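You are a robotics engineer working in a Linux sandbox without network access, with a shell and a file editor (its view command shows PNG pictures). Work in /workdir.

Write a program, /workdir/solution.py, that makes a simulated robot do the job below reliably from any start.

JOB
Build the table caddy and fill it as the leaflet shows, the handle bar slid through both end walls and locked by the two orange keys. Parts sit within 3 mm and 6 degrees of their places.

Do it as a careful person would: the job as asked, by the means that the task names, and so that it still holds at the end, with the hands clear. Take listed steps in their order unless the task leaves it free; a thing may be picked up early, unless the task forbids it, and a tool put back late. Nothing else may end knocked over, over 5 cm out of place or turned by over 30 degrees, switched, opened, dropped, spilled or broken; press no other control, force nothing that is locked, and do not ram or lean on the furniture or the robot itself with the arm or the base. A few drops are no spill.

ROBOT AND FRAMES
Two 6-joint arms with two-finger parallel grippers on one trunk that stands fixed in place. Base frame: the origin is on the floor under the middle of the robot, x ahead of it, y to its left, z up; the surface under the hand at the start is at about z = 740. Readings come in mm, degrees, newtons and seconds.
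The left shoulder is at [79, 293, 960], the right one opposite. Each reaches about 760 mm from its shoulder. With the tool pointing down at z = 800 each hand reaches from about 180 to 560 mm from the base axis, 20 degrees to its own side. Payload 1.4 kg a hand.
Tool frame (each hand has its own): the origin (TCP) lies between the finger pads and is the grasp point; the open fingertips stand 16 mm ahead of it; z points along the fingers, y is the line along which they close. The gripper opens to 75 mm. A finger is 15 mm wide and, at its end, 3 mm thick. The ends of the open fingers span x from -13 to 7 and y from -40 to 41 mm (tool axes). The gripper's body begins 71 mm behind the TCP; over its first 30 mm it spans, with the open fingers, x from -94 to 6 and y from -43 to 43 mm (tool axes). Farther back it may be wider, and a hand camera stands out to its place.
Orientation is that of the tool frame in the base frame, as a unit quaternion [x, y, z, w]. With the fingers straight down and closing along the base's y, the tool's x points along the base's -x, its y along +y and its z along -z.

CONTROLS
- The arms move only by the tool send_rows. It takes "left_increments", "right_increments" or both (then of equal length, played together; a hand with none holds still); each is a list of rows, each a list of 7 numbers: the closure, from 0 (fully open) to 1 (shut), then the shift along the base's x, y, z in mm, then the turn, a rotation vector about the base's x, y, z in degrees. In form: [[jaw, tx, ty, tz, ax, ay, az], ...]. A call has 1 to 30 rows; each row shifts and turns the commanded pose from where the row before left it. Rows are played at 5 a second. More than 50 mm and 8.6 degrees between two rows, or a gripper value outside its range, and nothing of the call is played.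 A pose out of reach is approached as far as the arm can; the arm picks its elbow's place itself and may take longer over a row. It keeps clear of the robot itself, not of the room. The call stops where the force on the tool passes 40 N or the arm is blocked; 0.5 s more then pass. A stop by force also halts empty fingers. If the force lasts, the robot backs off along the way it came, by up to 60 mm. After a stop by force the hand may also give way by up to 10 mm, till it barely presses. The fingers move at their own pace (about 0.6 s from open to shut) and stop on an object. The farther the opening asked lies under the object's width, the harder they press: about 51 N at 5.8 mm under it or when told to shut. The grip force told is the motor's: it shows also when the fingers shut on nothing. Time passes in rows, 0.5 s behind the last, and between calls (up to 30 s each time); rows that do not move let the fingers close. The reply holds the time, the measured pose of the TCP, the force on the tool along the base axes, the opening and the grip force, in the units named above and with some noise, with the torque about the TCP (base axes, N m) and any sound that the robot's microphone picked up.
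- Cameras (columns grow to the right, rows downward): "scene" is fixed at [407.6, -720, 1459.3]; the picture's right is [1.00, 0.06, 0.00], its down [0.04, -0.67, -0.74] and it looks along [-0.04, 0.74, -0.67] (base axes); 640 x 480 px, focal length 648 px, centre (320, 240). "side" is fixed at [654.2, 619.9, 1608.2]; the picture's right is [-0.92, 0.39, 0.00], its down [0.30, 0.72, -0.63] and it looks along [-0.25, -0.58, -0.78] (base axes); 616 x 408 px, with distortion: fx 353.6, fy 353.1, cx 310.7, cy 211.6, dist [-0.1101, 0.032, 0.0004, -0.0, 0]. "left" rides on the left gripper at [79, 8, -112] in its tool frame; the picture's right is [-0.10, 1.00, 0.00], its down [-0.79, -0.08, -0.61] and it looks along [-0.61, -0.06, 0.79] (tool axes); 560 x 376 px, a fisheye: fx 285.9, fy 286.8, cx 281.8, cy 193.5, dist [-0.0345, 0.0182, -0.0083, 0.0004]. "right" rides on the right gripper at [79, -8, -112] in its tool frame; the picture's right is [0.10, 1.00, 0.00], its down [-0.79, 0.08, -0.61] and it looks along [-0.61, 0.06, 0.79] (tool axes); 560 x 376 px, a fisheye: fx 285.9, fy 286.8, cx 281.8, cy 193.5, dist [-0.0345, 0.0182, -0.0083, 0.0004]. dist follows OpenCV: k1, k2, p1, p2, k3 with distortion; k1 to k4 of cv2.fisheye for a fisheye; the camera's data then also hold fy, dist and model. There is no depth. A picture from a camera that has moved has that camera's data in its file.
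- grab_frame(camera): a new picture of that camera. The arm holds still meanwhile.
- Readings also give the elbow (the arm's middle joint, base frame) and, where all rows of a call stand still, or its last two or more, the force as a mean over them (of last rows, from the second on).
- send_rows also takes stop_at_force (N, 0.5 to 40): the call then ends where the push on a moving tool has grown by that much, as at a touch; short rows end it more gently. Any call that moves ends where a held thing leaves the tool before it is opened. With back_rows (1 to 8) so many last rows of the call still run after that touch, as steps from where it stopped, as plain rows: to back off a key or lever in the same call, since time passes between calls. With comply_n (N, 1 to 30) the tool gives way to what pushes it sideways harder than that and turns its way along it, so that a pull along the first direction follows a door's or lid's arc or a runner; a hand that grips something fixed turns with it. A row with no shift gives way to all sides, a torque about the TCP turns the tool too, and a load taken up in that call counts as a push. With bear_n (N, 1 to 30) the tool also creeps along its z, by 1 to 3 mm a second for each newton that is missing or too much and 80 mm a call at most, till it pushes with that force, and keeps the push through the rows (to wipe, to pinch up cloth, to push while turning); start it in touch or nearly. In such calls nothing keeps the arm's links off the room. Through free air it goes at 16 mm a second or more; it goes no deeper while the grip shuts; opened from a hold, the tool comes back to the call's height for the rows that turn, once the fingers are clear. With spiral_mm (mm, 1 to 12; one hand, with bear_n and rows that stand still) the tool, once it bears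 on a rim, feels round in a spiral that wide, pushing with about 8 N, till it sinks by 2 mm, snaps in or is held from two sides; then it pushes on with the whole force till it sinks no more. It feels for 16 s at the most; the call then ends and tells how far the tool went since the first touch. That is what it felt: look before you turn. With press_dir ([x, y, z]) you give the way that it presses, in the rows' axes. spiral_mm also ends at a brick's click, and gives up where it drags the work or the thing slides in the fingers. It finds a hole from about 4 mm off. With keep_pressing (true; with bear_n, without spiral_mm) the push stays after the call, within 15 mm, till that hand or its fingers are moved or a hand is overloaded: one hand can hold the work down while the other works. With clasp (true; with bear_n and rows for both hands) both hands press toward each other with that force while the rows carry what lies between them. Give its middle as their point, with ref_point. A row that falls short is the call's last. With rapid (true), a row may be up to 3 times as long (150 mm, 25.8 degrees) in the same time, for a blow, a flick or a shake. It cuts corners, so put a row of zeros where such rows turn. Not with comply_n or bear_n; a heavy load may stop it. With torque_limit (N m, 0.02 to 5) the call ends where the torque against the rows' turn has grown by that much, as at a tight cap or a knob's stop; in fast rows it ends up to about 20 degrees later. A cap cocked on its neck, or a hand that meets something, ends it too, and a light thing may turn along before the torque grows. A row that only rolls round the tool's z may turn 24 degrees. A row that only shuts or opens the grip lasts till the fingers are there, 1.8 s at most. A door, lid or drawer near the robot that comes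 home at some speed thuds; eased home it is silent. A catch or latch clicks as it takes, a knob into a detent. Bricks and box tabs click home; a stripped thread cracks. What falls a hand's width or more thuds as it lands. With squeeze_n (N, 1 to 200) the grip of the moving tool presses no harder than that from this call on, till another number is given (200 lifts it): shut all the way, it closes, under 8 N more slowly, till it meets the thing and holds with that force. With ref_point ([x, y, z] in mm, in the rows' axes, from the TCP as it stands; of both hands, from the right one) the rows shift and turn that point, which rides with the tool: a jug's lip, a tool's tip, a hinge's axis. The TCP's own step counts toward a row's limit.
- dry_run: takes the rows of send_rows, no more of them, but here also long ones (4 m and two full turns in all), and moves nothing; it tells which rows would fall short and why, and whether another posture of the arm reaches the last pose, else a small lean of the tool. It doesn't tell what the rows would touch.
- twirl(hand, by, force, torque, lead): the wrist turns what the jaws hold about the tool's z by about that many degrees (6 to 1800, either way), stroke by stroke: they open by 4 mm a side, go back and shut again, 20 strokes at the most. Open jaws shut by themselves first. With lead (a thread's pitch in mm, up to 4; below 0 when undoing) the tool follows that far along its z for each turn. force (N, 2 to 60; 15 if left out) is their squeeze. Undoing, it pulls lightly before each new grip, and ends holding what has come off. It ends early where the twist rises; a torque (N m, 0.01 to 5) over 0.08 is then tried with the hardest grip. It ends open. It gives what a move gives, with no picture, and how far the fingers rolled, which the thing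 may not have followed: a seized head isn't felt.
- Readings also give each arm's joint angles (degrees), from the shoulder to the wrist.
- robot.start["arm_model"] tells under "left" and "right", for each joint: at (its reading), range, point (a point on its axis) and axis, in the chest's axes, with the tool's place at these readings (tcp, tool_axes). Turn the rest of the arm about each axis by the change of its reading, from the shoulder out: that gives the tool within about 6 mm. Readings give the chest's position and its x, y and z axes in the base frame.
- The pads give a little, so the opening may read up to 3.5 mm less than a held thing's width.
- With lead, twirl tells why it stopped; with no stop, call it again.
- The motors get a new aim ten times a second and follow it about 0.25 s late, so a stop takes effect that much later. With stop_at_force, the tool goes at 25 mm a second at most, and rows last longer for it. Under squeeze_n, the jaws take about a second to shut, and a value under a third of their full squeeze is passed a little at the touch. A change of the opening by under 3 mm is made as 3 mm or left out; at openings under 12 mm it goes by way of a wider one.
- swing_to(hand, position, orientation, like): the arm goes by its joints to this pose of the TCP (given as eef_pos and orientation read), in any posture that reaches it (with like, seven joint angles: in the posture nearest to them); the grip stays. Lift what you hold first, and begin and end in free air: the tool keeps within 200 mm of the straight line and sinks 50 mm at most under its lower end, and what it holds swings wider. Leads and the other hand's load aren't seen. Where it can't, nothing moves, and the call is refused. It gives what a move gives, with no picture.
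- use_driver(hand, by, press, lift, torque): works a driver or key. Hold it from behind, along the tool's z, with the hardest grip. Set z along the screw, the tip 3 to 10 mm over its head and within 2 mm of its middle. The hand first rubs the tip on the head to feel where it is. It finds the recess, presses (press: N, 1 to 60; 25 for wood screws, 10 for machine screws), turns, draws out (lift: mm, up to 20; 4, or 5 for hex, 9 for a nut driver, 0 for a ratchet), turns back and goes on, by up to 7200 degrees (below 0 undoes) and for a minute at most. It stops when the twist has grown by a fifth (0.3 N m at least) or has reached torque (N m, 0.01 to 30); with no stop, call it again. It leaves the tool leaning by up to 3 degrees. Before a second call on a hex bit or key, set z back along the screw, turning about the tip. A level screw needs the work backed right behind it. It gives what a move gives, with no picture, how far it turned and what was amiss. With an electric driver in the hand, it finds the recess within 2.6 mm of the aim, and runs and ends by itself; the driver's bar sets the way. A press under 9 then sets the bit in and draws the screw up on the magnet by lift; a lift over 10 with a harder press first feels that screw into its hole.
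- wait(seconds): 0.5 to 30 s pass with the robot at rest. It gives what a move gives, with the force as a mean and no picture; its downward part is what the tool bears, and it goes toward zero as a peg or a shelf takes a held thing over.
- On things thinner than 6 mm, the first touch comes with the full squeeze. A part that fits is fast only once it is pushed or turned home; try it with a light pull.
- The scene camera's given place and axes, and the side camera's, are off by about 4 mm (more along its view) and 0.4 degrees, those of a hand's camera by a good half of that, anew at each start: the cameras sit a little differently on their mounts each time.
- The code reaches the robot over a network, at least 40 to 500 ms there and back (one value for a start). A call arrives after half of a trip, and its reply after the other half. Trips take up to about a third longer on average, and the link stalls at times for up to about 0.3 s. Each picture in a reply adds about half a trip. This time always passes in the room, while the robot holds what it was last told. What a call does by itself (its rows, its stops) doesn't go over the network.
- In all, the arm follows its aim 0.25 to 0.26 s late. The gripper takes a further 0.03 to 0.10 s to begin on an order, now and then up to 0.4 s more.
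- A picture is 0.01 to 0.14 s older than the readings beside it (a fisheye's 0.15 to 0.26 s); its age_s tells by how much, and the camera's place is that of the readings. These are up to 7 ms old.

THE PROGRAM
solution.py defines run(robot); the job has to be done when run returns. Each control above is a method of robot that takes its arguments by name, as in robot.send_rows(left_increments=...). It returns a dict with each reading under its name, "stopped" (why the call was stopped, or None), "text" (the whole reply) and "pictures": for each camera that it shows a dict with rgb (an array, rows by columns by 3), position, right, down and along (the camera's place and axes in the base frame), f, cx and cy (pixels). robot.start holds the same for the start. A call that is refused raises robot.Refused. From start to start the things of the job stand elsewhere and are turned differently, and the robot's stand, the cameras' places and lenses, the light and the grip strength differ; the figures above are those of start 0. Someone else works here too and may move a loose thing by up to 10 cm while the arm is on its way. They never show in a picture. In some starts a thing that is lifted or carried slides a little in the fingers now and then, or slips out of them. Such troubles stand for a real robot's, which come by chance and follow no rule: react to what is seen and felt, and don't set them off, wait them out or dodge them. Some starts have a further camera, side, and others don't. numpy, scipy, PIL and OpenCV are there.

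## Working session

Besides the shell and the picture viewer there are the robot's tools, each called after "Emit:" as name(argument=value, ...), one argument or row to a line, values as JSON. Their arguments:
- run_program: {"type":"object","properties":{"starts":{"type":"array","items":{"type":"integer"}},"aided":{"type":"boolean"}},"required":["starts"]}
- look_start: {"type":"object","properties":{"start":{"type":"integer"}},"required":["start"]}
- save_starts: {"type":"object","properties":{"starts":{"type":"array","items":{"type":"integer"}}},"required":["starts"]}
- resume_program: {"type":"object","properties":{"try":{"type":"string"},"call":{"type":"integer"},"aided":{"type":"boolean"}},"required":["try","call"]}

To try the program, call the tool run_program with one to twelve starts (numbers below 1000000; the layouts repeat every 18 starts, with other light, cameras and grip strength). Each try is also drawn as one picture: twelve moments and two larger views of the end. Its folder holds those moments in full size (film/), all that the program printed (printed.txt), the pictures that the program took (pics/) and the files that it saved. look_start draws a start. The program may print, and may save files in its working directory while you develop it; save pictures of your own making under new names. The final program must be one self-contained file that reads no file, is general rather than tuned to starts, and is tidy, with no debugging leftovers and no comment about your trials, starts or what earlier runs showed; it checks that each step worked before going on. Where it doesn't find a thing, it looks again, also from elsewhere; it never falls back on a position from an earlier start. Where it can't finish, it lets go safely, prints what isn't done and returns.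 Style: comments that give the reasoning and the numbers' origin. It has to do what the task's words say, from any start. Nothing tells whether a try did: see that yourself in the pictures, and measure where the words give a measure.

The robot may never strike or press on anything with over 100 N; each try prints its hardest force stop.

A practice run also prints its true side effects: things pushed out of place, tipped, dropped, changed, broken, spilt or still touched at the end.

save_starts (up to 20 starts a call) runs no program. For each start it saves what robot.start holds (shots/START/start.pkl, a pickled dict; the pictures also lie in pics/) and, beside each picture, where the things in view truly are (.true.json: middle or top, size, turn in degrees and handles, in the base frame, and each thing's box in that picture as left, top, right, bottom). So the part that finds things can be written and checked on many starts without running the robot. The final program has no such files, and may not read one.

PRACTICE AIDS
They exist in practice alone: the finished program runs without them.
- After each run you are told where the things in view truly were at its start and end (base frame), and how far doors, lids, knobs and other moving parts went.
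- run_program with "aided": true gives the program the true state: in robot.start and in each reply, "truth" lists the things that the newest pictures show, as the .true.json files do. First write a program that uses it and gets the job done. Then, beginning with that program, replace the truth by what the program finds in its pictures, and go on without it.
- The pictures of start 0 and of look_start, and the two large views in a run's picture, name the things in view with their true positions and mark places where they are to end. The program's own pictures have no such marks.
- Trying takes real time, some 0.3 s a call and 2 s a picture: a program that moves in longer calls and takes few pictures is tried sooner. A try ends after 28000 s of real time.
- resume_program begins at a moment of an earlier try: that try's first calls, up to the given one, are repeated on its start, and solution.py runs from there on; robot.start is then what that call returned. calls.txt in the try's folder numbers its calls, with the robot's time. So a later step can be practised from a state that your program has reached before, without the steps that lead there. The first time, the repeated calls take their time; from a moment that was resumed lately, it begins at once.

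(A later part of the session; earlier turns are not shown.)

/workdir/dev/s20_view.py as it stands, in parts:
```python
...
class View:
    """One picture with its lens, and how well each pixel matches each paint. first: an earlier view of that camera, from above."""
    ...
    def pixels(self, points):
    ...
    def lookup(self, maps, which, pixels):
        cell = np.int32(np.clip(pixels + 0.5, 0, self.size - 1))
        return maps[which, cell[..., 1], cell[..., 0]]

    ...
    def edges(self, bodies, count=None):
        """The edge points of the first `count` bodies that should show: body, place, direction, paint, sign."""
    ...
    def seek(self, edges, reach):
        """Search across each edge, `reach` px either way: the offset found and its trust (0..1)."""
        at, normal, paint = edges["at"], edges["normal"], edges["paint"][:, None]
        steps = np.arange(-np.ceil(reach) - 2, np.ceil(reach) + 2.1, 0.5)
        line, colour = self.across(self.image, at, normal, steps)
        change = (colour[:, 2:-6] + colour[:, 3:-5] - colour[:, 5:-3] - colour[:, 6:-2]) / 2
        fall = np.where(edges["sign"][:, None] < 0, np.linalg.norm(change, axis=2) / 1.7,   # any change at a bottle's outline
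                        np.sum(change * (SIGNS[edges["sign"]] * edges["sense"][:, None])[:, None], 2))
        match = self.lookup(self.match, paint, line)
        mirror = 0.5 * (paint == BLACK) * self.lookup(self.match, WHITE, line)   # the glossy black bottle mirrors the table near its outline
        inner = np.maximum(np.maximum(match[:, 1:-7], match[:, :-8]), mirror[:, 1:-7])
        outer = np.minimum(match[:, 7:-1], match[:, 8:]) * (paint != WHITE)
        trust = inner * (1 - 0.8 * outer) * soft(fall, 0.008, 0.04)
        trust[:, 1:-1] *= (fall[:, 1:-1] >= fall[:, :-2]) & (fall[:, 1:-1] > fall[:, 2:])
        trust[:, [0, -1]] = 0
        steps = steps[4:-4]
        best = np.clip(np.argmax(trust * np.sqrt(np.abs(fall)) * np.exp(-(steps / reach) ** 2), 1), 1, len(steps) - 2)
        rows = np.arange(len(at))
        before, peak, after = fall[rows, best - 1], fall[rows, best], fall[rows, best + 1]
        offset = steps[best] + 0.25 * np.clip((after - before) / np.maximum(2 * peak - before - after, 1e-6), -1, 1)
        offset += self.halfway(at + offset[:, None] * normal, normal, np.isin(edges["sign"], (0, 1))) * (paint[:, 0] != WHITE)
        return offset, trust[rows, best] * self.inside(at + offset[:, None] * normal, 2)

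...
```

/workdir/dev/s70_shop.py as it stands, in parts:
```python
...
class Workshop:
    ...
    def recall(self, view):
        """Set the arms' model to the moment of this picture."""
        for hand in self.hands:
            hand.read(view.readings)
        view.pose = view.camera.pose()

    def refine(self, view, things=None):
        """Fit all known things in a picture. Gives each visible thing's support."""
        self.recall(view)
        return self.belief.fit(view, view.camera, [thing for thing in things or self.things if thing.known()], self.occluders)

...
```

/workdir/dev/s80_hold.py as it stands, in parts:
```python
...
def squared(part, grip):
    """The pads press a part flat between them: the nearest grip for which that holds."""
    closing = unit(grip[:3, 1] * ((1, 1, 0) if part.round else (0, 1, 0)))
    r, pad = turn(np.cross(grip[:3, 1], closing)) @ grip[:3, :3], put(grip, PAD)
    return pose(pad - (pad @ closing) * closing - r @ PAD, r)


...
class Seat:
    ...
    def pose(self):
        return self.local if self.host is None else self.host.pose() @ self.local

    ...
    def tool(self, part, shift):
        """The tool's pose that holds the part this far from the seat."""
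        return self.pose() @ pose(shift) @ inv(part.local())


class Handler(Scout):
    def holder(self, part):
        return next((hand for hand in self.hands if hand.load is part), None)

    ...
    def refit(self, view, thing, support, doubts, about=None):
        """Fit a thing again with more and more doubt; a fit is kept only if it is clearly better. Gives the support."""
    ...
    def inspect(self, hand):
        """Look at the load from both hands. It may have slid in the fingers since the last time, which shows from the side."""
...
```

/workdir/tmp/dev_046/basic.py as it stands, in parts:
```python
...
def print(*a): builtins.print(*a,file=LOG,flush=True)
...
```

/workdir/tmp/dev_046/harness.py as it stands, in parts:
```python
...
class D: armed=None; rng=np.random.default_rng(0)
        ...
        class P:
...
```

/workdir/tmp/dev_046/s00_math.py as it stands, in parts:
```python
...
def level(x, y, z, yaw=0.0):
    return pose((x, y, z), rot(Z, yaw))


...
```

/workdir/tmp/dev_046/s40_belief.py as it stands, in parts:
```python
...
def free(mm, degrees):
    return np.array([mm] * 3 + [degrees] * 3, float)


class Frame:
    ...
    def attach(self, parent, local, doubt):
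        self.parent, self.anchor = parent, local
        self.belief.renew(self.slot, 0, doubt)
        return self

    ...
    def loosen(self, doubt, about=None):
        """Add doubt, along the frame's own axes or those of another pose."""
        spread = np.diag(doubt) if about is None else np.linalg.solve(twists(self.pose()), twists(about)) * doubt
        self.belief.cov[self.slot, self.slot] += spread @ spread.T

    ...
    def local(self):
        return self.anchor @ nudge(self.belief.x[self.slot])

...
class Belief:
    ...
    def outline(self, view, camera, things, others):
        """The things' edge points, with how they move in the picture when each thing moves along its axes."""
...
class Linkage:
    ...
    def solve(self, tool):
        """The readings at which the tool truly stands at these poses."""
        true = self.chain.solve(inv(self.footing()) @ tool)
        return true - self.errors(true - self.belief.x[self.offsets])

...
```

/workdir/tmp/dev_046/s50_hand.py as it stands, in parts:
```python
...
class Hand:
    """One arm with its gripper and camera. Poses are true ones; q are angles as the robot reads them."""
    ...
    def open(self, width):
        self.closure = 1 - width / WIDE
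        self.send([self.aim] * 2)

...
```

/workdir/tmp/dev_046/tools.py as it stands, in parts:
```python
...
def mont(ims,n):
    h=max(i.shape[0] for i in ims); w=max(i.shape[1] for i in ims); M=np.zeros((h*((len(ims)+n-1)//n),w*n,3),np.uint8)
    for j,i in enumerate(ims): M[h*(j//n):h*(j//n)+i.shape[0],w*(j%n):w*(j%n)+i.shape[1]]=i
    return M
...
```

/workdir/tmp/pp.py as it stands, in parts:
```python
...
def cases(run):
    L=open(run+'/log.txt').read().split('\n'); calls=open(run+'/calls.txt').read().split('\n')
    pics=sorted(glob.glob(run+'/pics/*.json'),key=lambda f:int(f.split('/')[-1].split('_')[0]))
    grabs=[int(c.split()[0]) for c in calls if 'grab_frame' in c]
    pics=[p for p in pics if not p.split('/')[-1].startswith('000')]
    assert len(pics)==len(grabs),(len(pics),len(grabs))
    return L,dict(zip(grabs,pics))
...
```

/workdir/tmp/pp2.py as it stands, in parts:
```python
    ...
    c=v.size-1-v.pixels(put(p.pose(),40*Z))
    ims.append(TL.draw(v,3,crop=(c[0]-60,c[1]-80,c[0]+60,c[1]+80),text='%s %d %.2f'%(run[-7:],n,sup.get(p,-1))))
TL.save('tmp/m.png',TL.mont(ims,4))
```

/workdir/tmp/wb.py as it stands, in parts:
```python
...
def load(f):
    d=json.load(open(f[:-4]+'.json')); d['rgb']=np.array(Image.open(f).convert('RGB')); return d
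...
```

View /workdir/tmp/m.png

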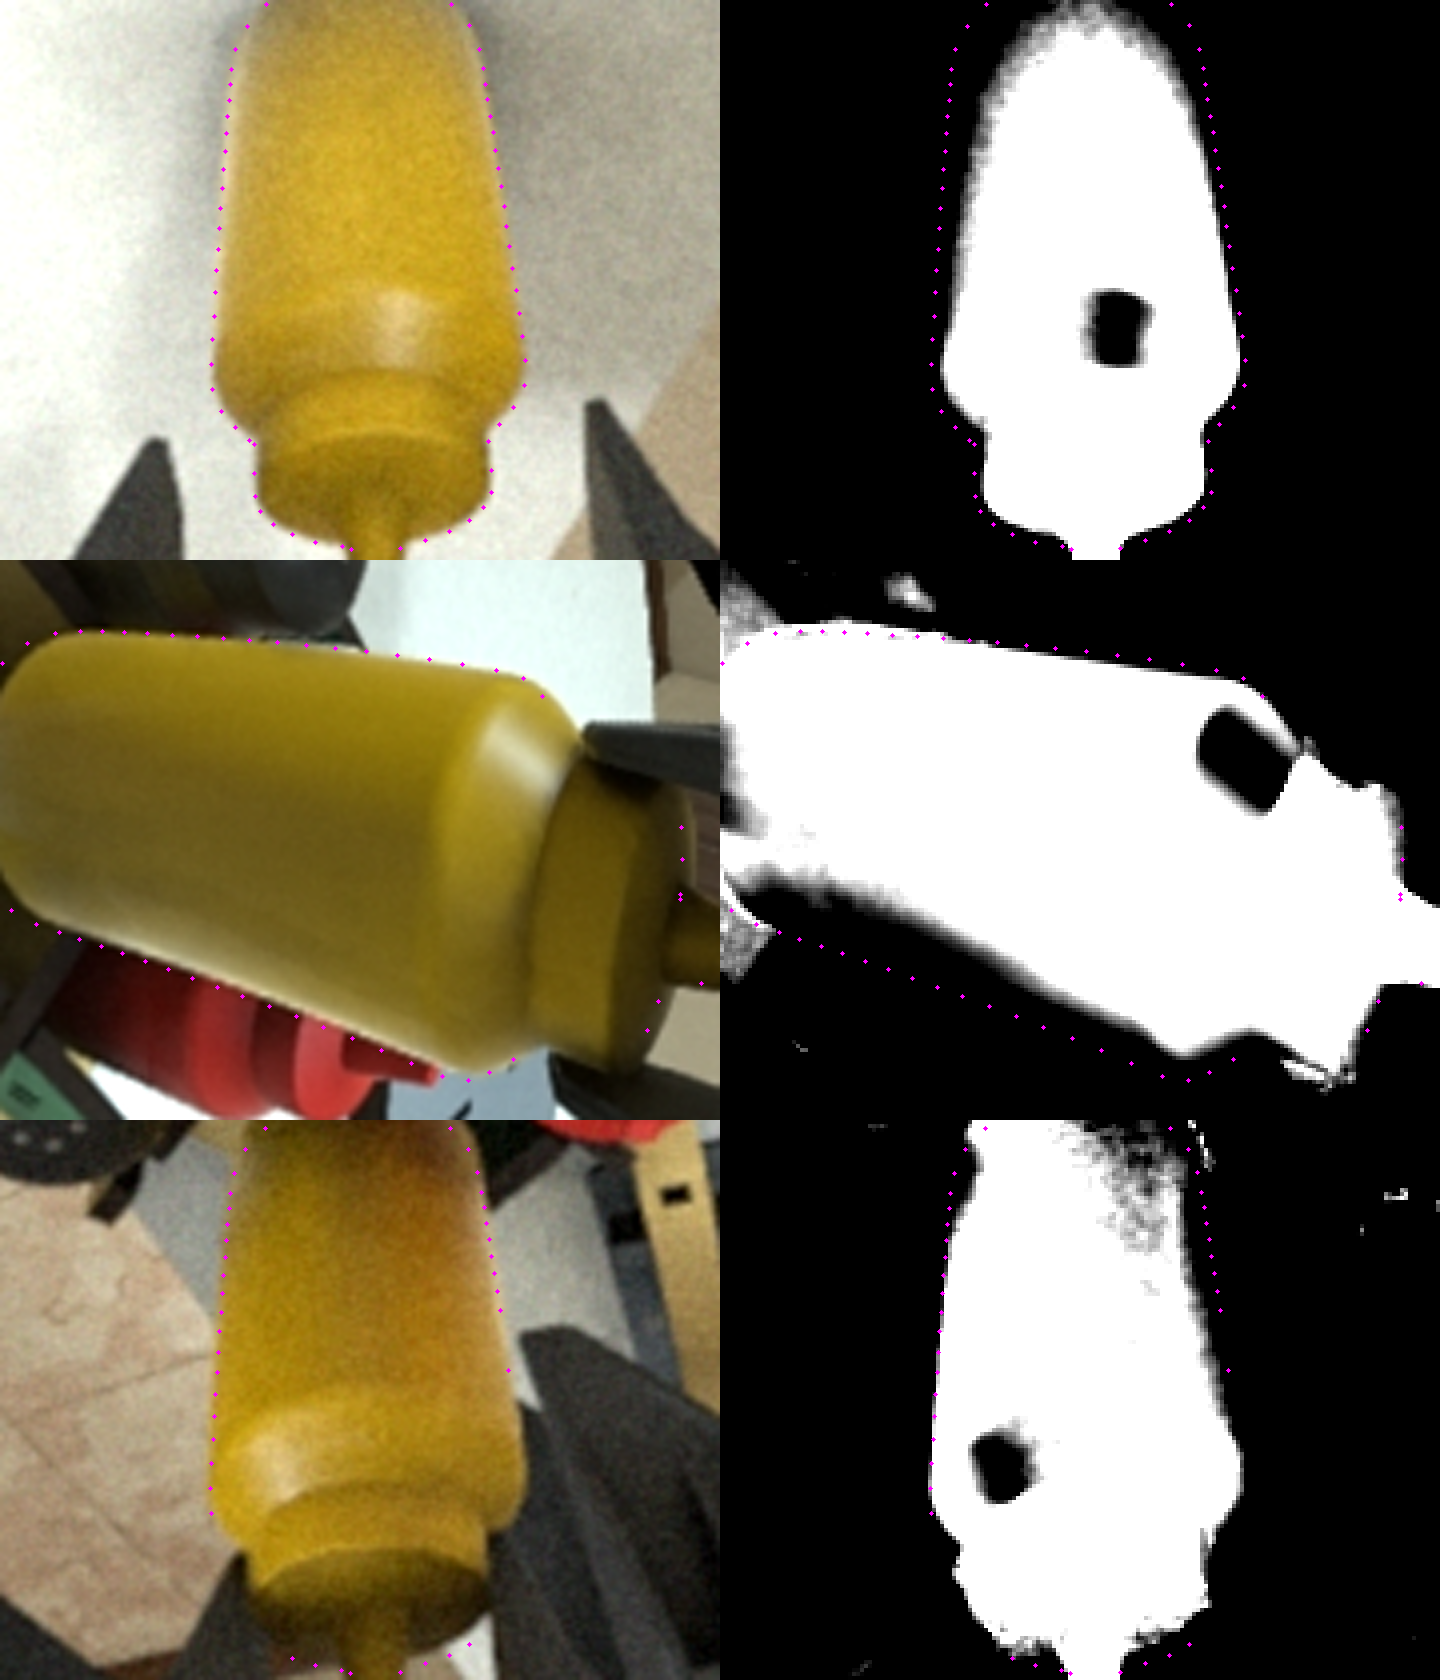

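```bash
cd /workdir; export OMP_NUM_THREADS=1; cat tmp/wb.py | head -20; cat > tmp/bd.py <<'E'
"""offline set: belief before each look of the bottle phases"""
import sys,glob,json,pickle,copy,os; sys.path[:0]=['/workdir/dev','/workdir/tmp']
from harness import *
from wb import load
exec('def cases'+open('/workdir/tmp/pp.py').read().split('def cases')[1].split("if __name__")[0])
class Run:
    def __init__(s,run):
        s.run=run; s.L,s.P=cases(run); s.first={k:View(load(run+'/pics/000_%s.png'%k)) for k in('left','right')}
        s.M=[l.split() for l in open(run+'/moves.txt')]
    def arms(s,w,n):
        for h in w.hands:
            m=[m for m in s.M if int(m[0])<=n and m[1]==h.side[0]][-1]; h.q=np.array(m[-7:-1],float)
    def view(s,w,n,side):
        k=[k for k in (n,n-1,n-2,n-3,n-4,n-6) if k in s.P and side in s.P[k]][0]
        v=View(load(s.P[k][:-5]+'.png'),s.first[side]); s.arms(w,k); h=w.hands[side=='right']
        h.q=h.chain.solve(v.told@inv(h.camera.anchor)); v.file=s.P[k][:-5]+'.png'
        v.readings={x.side:(x.q.copy(),x.opening) for x in w.hands}; v.camera=h.camera; v.side=side
        return v
def read(self,r):
    self.q,self.opening=r[self.side]; self.arm.read(self.q); self.tool.attach(self.arm,np.eye(4),free(.12,.06))
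Hand.read=read
def phases(R):
    cks=[(i,int(l.split()[3]),l.split(None,4)[4]) for i,l in enumerate(R.L) if 'CHECKPOINT' in l and len(l.split())>4]
    for (i,n,_),(j,_,name) in zip(cks,cks[1:]):
        if 'shaker' in name or 'bottle' in name: yield n,name,R.L[i+1:j]
if __name__=='__main__':
  out=[]
  for run in sys.argv[1:]:
    R=Run(run)
    for ck,name,lines in phases(R):
        w,_=pickle.load(open(run+'/ck/%d.pk'%ck,'rb')); p=[b for b in w.bottles if b.name==name][0]; hand=None; row=[]; pair=[]
        if not(name in lines[0]): continue
        hand=w.hands['right' in lines[0]]; hand.opening=p.opening; cs=[]
        for l in lines:
            n=int(l[1:].split()[0]) if l.startswith('[') else 0
            if 'TROUBLE' in l or ' down ' in l or ('guess '+name in l): break
            if ' shut ' in l:
                R.arms(w,n); hand.read({hand.side:(hand.q,p.width)})
                grip=squared(p,inv(p.pose())@hand.pose()); grip=level(0,0,0,90-np.degrees(np.arctan2(grip[1,1],grip[0,1])))@grip
                hand.load,hand.span=p,p.width; p.attach(hand.tool,inv(grip),EXACT).loosen(IN_HAND,hand.pose()@pose(PAD))
            if ' look ' in l:
                side={'l':'left','r':'right'}[l.split()[3]]; v=R.view(w,n,side)
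                if hand.load and side!=hand.side: p.loosen(IN_HAND*(.5,.2,.5,.2,.5,.2),hand.pose()@pose(PAD))
                cs.append(dict(run=run,n=n,name=name,side=side,own=side==hand.side,held=hand.load is not None,file=v.file,readings=v.readings,w=pickle.dumps(w)))
                sup=w.refine(v); row.append('%s%s%d'%('H' if hand.load else 't','o' if side==hand.side else 'p',100*sup.get(p,-.01)))
                if '47' in run[-2:] and n>368 and 'must' in name: break
        print(run[-10:],name,*row,flush=True); out+=cs
  pickle.dump(out,open('tmp/bd.pk','wb'))
E
time python tmp/bd.py runs/04[567]_*; ls -la tmp/bd.pk
```

```text
import sys,glob,json; sys.path.insert(0,'/workdir/dev')
from s20_view import *
from PIL import Image
np.set_printoptions(precision=2,suppress=True,linewidth=200)
def load(f):
    d=json.load(open(f[:-4]+'.json')); d['rgb']=np.array(Image.open(f).convert('RGB')); return d
if __name__=='__main__':
  for run in sys.argv[1:]:
    for side in ('left','right'):
        F=sorted(glob.glob(run+'/pics/*_%s.png'%side)); rows=[]
        for f in F:
            try: d=load(f)
            except Exception as e: continue
            v=View(d); c=v.table_colour(); rows.append((c[1],np.log(c[0]/c[1]),np.log(c[2]/c[1]),d['position'][2],int(f.split('/')[-1].split('_')[0])))
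        r=np.array(rows); m=np.median(r,0)
        print(run,side,len(r),'median',m[:3],'pct5/95',np.percentile(r[:,:3],[5,95],axis=0).ravel())
        for x in r[(np.abs(r[:,1:3]-m[1:3]).max(1)>0.06)|(np.abs(np.log(r[:,0]/m[0]))>0.3)]: print('     ',x)
45_start42 salt shaker to73 to66 Hp84 Ho86 Hp100 Ho81
45_start42 pepper shaker to76 to68 Hp25 Ho34 Hp47 Ho42
45_start42 sauce bottle to58 to48 Hp63 Ho44 Hp48 Ho50
45_start42 mustard bottle to54 to52 Hp37 Ho67 Hp46 Ho68
45_start45 salt shaker to88 to75 Hp82 Ho69 Hp81 Ho54
45_start45 sauce bottle to57 to55 Hp74 Ho36 Hp50 Ho60
45_start45 mustard bottle to53 to50 Hp37 Ho69 Hp46 Ho74
45_start48 salt shaker to74 to76 Hp60 Ho46 Hp30 Ho45
45_start48 pepper shaker
45_start48 sauce bottle to52 to52 Hp60 Ho28 Hp46 Ho38
45_start48 mustard bottle to52 to52 Hp85 Ho42 Hp90 Ho56
45_start49 salt shaker to65 to68 Hp84 Ho67 Hp39 Ho77
45_start49 pepper shaker
45_start49 sauce bottle to54 to51 Hp45 Ho38 Hp61 Ho42
45_start49 mustard bottle to51 to42 Hp34 Ho37 Hp59 Ho46
46_start40 salt shaker to92 to91 Hp74 Ho54 Hp75 Ho66
46_start40 pepper shaker to74 to71 Hp35 Ho48 Hp21 Ho27
46_start40 sauce bottle to78 to44 Hp75 Ho38 Hp62 Ho36
46_start40 mustard bottle to60 to58 Hp63 Ho64 Hp73 Ho88
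46_start46 salt shaker to77 to61
46_start46 pepper shaker
46_start46 sauce bottle to49 to45 Hp32 Ho59 Hp39 Ho43
46_start46 mustard bottle to50 to47 Hp53 Ho70 Hp70 Ho63
46_start52 salt shaker to84 to88 Hp71 Ho80 Hp86 Ho55
46_start52 pepper shaker
46_start52 sauce bottle to54 to54 Hp42 Ho48 Hp61 Ho46
46_start52 mustard bottle to53 to51 Hp41 Ho64 Hp36 Ho59
46_start53 salt shaker to64 to62 Hp65 Ho69 Hp75 Ho64
46_start53 pepper shaker to72 to70 Hp35 Ho44 Hp28 Ho58
46_start53 sauce bottle to52 to56 Hp65 Ho44 Hp60 Ho48
46_start53 mustard bottle to60 to54 Hp62 Ho31 Hp86 Ho65
47_start41 salt shaker to95 to92 Hp84 Ho88 Hp66 Ho82 Hp75 Ho59
47_start41 pepper shaker to62 to63 Hp76 Ho41 Hp54 Ho36 Hp33 Ho36
47_start41 sauce bottle to56 to52 Hp52 Ho62 Hp53 Ho57 Hp61 Ho48
47_start41 mustard bottle to33 to49 Hp58 Ho50 Hp47 Ho48 Hp69 Ho69
47_start43 salt shaker to83 to80 Hp80 Ho86 Hp75 Ho83 Hp45 Ho34
47_start43 pepper shaker to44 to64 Hp70 Ho72 Hp50 Ho74 Hp77 Ho58
47_start43 sauce bottle to40 to32 Hp27 Ho54 Hp21 Ho52 Hp17 Ho60
47_start43 mustard bottle to43 to44 Hp51 Ho53 Hp37 Ho58 Hp69 Ho56
47_start44 salt shaker to88 to76 Hp78 Ho69 Hp66 Ho61 Hp64 Ho52
47_start44 pepper shaker to67 to67 Hp84 Ho45 Hp62 Ho60 Hp75 Ho62
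47_start44 sauce bottle to58 to33 Hp84 Ho66 Hp48 Ho72 Hp56 Ho41
47_start44 mustard bottle to53 to69 Hp73 Ho84 Hp72 Ho77 Hp78 Ho88
47_start47 salt shaker to76 to63 Hp71 Ho76 Hp49 Ho78 Hp50 Ho51
47_start47 pepper shaker to69 to62 Hp68 Ho30 Hp52 Ho34 Hp22 Ho30
47_start47 sauce bottle to57 to42 Hp44 Ho48 Hp38 Ho30 Hp40 Ho50
-rw-r--r-- 1 agent agent 2545844786 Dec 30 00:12 tmp/bd.pk
real	2m35.895s
user	2m26.942s
sys	0m4.002s
```

```bash
cd /workdir; export OMP_NUM_THREADS=1; rm tmp/bd.pk; python - <<'E'
s=open('tmp/bd.py').read()
s=s.replace("w=pickle.dumps(w)))","state=state(w),ck=ck))")
s=s.replace("def phases(R):",'''def frames(w): return w.things+[h.tool for h in w.hands]
def state(w):
    F=frames(w); return w.belief.x.copy(),w.belief.cov.copy(),[(F.index(t.parent) if t.parent in F else None,t.anchor) for t in w.things],[(F.index(h.load) if h.load else None,h.q.copy(),h.opening) for h in w.hands]
def setstate(w,st):
    F=frames(w)
    for h,(l,q,o) in zip(w.hands,st[3]): h.load=None if l is None else F[l]; h.q,h.opening=q,o; h.arm.q=q; h.arm.memo=None
    w.belief.x,w.belief.cov=st[0].copy(),st[1].copy()
    for t,(p,a) in zip(w.things,st[2]): t.parent,t.anchor=None if p is None else F[p],a
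class Cache: run=None
def case(c):
    """workshop, part, view"""
    if Cache.run!=c['run']:
        Cache.run=c['run']; Cache.w=pickle.load(open(c['run']+'/ck/%d.pk'%c['ck'],'rb'))[0]; Cache.first={k:View(load(c['run']+'/pics/000_%s.png'%k)) for k in('left','right')}
    w=Cache.w; setstate(w,c['state']); v=View(load(c['file']),Cache.first[c['side']]); v.readings=c['readings']; v.camera=w.hands[c['side']=='right'].camera
    return w,[b for b in w.bottles if b.name==c['name']][0],v
def phases(R):''')
s=s.replace("if 'TROUBLE' in l or ' down ' in l or ('guess '+name in l): break","if 'TROUBLE' in l or ' down ' in l or ('guess '+name in l and hand.load is None and 0): break")
open('tmp/bd.py','w').write(s)
E
time python tmp/bd.py runs/04[567]_* > tmp/bd.out; ls -la tmp/bd.pk; grep pepper tmp/bd.out; df -h /workdir | tail -1
```

```text
-rw-r--r-- 1 agent agent 105979860 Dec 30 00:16 tmp/bd.pk
45_start42 pepper shaker to76 to68 Hp25 Ho34 Hp47 Ho42
45_start48 pepper shaker to57 to55 Hp59 Ho80 Hp66 Ho34
45_start49 pepper shaker to46 to40 Hp68 Ho34 Hp25 Ho42
46_start40 pepper shaker to74 to71 Hp35 Ho48 Hp21 Ho27
46_start46 pepper shaker to53 to35 Hp71 Ho37 Hp50 Ho23
46_start52 pepper shaker to67 to57
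46_start53 pepper shaker to72 to70 Hp35 Ho44 Hp28 Ho58
47_start41 pepper shaker to62 to63 Hp76 Ho41 Hp54 Ho36 Hp33 Ho36
47_start43 pepper shaker to44 to64 Hp70 Ho72 Hp50 Ho74 Hp77 Ho58
47_start44 pepper shaker to67 to67 Hp84 Ho45 Hp62 Ho60 Hp75 Ho62
47_start47 pepper shaker to69 to62 Hp68 Ho30 Hp52 Ho34 Hp22 Ho30
/dev/vda        252G   17G   65G  21% /
real	2m40.041s
user	2m36.357s
sys	0m0.836s
```

```bash
cd /workdir; export OMP_NUM_THREADS=1; cat > tmp/bd2.py <<'E'
from bd import *
C=pickle.load(open('tmp/bd.pk','rb'))
names=sys.argv[1].split(','); own=int(sys.argv[2]); lim=float(sys.argv[3]); ims=[]; seen=set()
for c in C:
    if not(any(n in c['name'] for n in names) and c['held'] and c['own']==own) or (c['run'],c['name']) in seen: continue
    w,p,v=case(c); sup=w.refine(v).get(p,0)
    if sup>lim: continue
    seen.add((c['run'],c['name']))
    v.fitted=[]; e,_=w.belief.outline(v,v.camera,[p],w.occluders); off,tr=v.seek(e,2)
    at=v.pixels(put(p.pose(),(0,0,45))); R=int(np.clip(np.abs(e['at']-at).max()+8,50,130)); S=380/(2*R)
    M=np.float32([[S,0,(R-at[0])*S],[0,S,(R-at[1])*S]])
    a=cv2.warpAffine(np.uint8(255*np.clip(v.image,0,1)**.7)[...,::-1].copy(),M,(380,380),flags=cv2.INTER_CUBIC)
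    for q,o,t in zip(e['at'],off,tr): cv2.circle(a,np.int32((M@np.r_[q,1])*16),24,(255,255,0) if t>.3 and abs(o)<1 else (255,0,255) if t>.3 else (0,0,255) if p.shape.paint!=RED else (0,255,255),-1,cv2.LINE_AA,4)
    cv2.putText(a,'%s %d %.2f'%(c['run'][-2:],c['n'],sup),(3,14),0,.5,(0,255,0),1); ims.append(a)
    if len(ims)==12: break
cv2.imwrite('tmp/m.png',TL.mont(ims,4))
E
python tmp/bd2.py sauce,must 0 0.55
```

```text
(no output)
```

View /workdir/tmp/m.png

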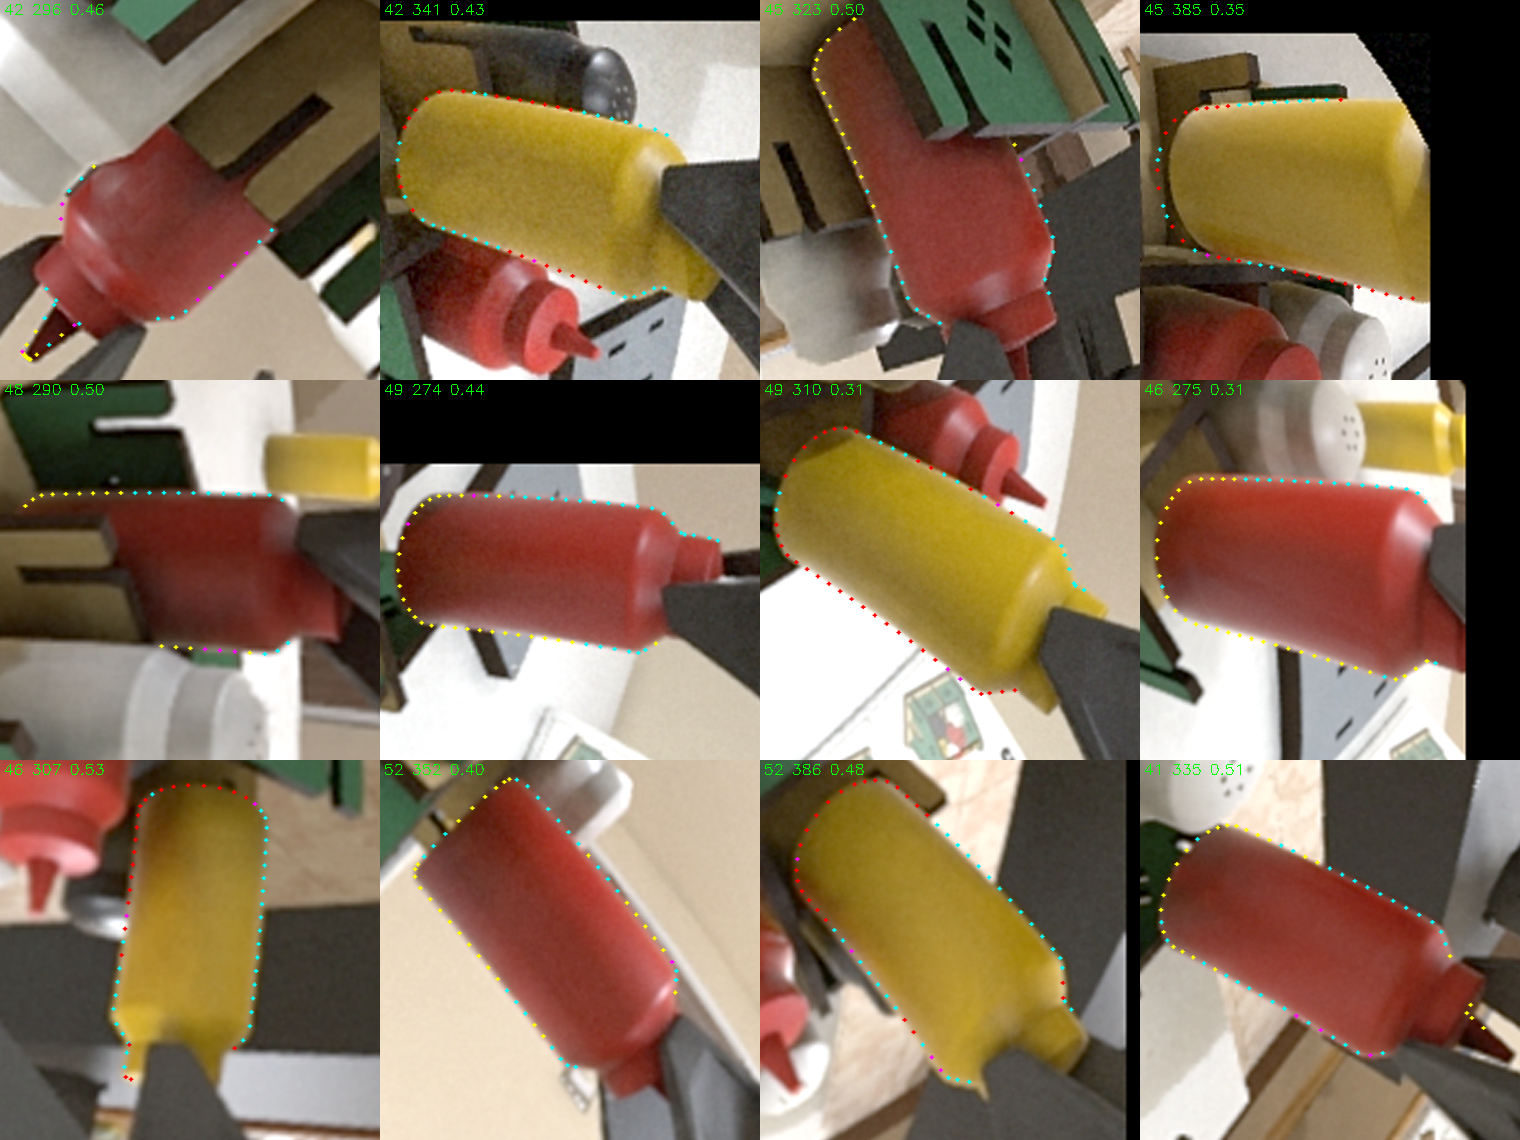

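```bash
cd /workdir; export OMP_NUM_THREADS=1; cp -r dev tmp/dev_047; cat > tmp/bd3.py <<'E'
"""benchmark of inspect() on held bottles: perturbed starts against the unperturbed fit"""
from bd import *
import inspect as I,textwrap,s20_view
def variant(name,*pairs):
    s=textwrap.dedent(I.getsource(ORIG[name]))
    for a,b in zip(pairs[::2],pairs[1::2]): assert a in s,a; s=s.replace(a,b)
    d=dict(vars(s20_view)); exec(s,d); return d[name]
ORIG=dict(seek=View.seek,hunt=View.hunt)
C=pickle.load(open('tmp/bd.pk','rb'))
PAIRS=[(a,b) for a,b in zip(C,C[1:]) if a['held'] and not a['own'] and b['own'] and b['name']==a['name'] and b['run']==a['run']]
first={}
for a,b in PAIRS: first.setdefault((a['run'],a['name']),(a,b))
PAIRS=list(first.values())
SLIPS=[(0,0,0),(6,0,0),(-6,0,0),(0,5,0),(3,3,-8),(-2,2,10)]
def now(w,p,pads,va,vb):
    s=w.refine(va).get(p,1)
    if va.shown.get(p,0)>30: s=w.refit(va,p,s,[IN_HAND*(k,1,k,1,k,1) for k in (3,8)],pads)
    return s,w.refine(vb).get(p,1)
def bench(name,logic=now,pairs=PAIRS,slips=SLIPS,verbose=False,**fn):
    for k in ORIG: setattr(View,k,fn.get(k,ORIG[k]))
    Workshop.note=lambda *a:None
    R={}
    for a,b in pairs:
        w,p,vb=case(b); w,p,va=case(a); h=w.holder(p); row=[]
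        keep=[t for t in w.things]; 
        for dx,dz,piv in slips:
            setstate(w,a['state']); w.recall(va); pads=h.pose()@pose(PAD); l0=p.local()
            p.anchor=pose(PAD-(dx,0,dz),rot(Y,-piv))@pose(-PAD)@p.anchor
            s=logic(w,p,pads,va,vb)
            foot=(put(p.local(),(0,0,0))-put(l0,(0,0,0)))
            row.append([*s,*foot])
        row=np.array(row); err=np.linalg.norm(row[:,2:]-row[0,2:],axis=1); err[0]=np.linalg.norm(row[0,2:])
        R.setdefault(a['name'][:4],[]).append(np.r_[row[0,:2],err])
        if verbose: print(a['run'][-2:],a['n'],a['name'][:4],row[0],np.round(err[1:],1),np.round(row[1:,0],1),flush=True)
    for k,r in R.items():
        r=np.array(r); print('%-8s %s sup %.2f/%.2f min %.2f  own shift %.1f max %.1f | misses>2.5mm'%(name,k,r[:,0].mean(),r[:,1].mean(),r[:,0].min(),r[:,2].mean(),r[:,2].max()),(r[:,3:]>2.5).sum(0),'of',len(r),flush=True)
    return R
MIR='mirror = 0.5 * (paint == BLACK) * self.lookup(self.match, WHITE, line)'
DEEP='mirror = 0.6 * (paint > CUT) * self.lookup(self.match, paint, line - (7 * self.focal[0] / np.linalg.norm(edges["point"] - self.pose[:3, 3], axis=1)[:, None] * normal)[:, None])'
if __name__=='__main__':
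    k=sys.argv[1]
    if k=='now': bench('now')
    if k=='deep': bench('deep',seek=variant('seek',MIR,DEEP))
E
(time python tmp/bd3.py now > tmp/o1.txt) 2>&1 | grep real & (python tmp/bd3.py deep > tmp/o2.txt); wait; cat tmp/o1.txt tmp/o2.txt
```

```text
real	5m15.806s
now      salt sup 0.76/0.71 min 0.66  own shift 1.9 max 3.0 | misses>2.5mm [7 2 4 5 7] of 11
now      pepp sup 0.59/0.48 min 0.33  own shift 1.2 max 2.7 | misses>2.5mm [0 2 1 3 3] of 10
now      sauc sup 0.56/0.48 min 0.28  own shift 1.8 max 3.0 | misses>2.5mm [0 1 0 3 7] of 12
now      must sup 0.55/0.55 min 0.31  own shift 1.6 max 3.6 | misses>2.5mm [0 0 1 1 5] of 11
deep     salt sup 0.78/0.84 min 0.68  own shift 1.9 max 3.0 | misses>2.5mm [6 4 3 3 6] of 11
deep     pepp sup 0.65/0.52 min 0.25  own shift 1.3 max 2.6 | misses>2.5mm [0 0 1 4 5] of 10
deep     sauc sup 0.77/0.76 min 0.52  own shift 1.6 max 3.3 | misses>2.5mm [0 0 1 1 4] of 12
deep     must sup 0.79/0.78 min 0.62  own shift 1.4 max 2.6 | misses>2.5mm [0 0 1 0 1] of 11
```

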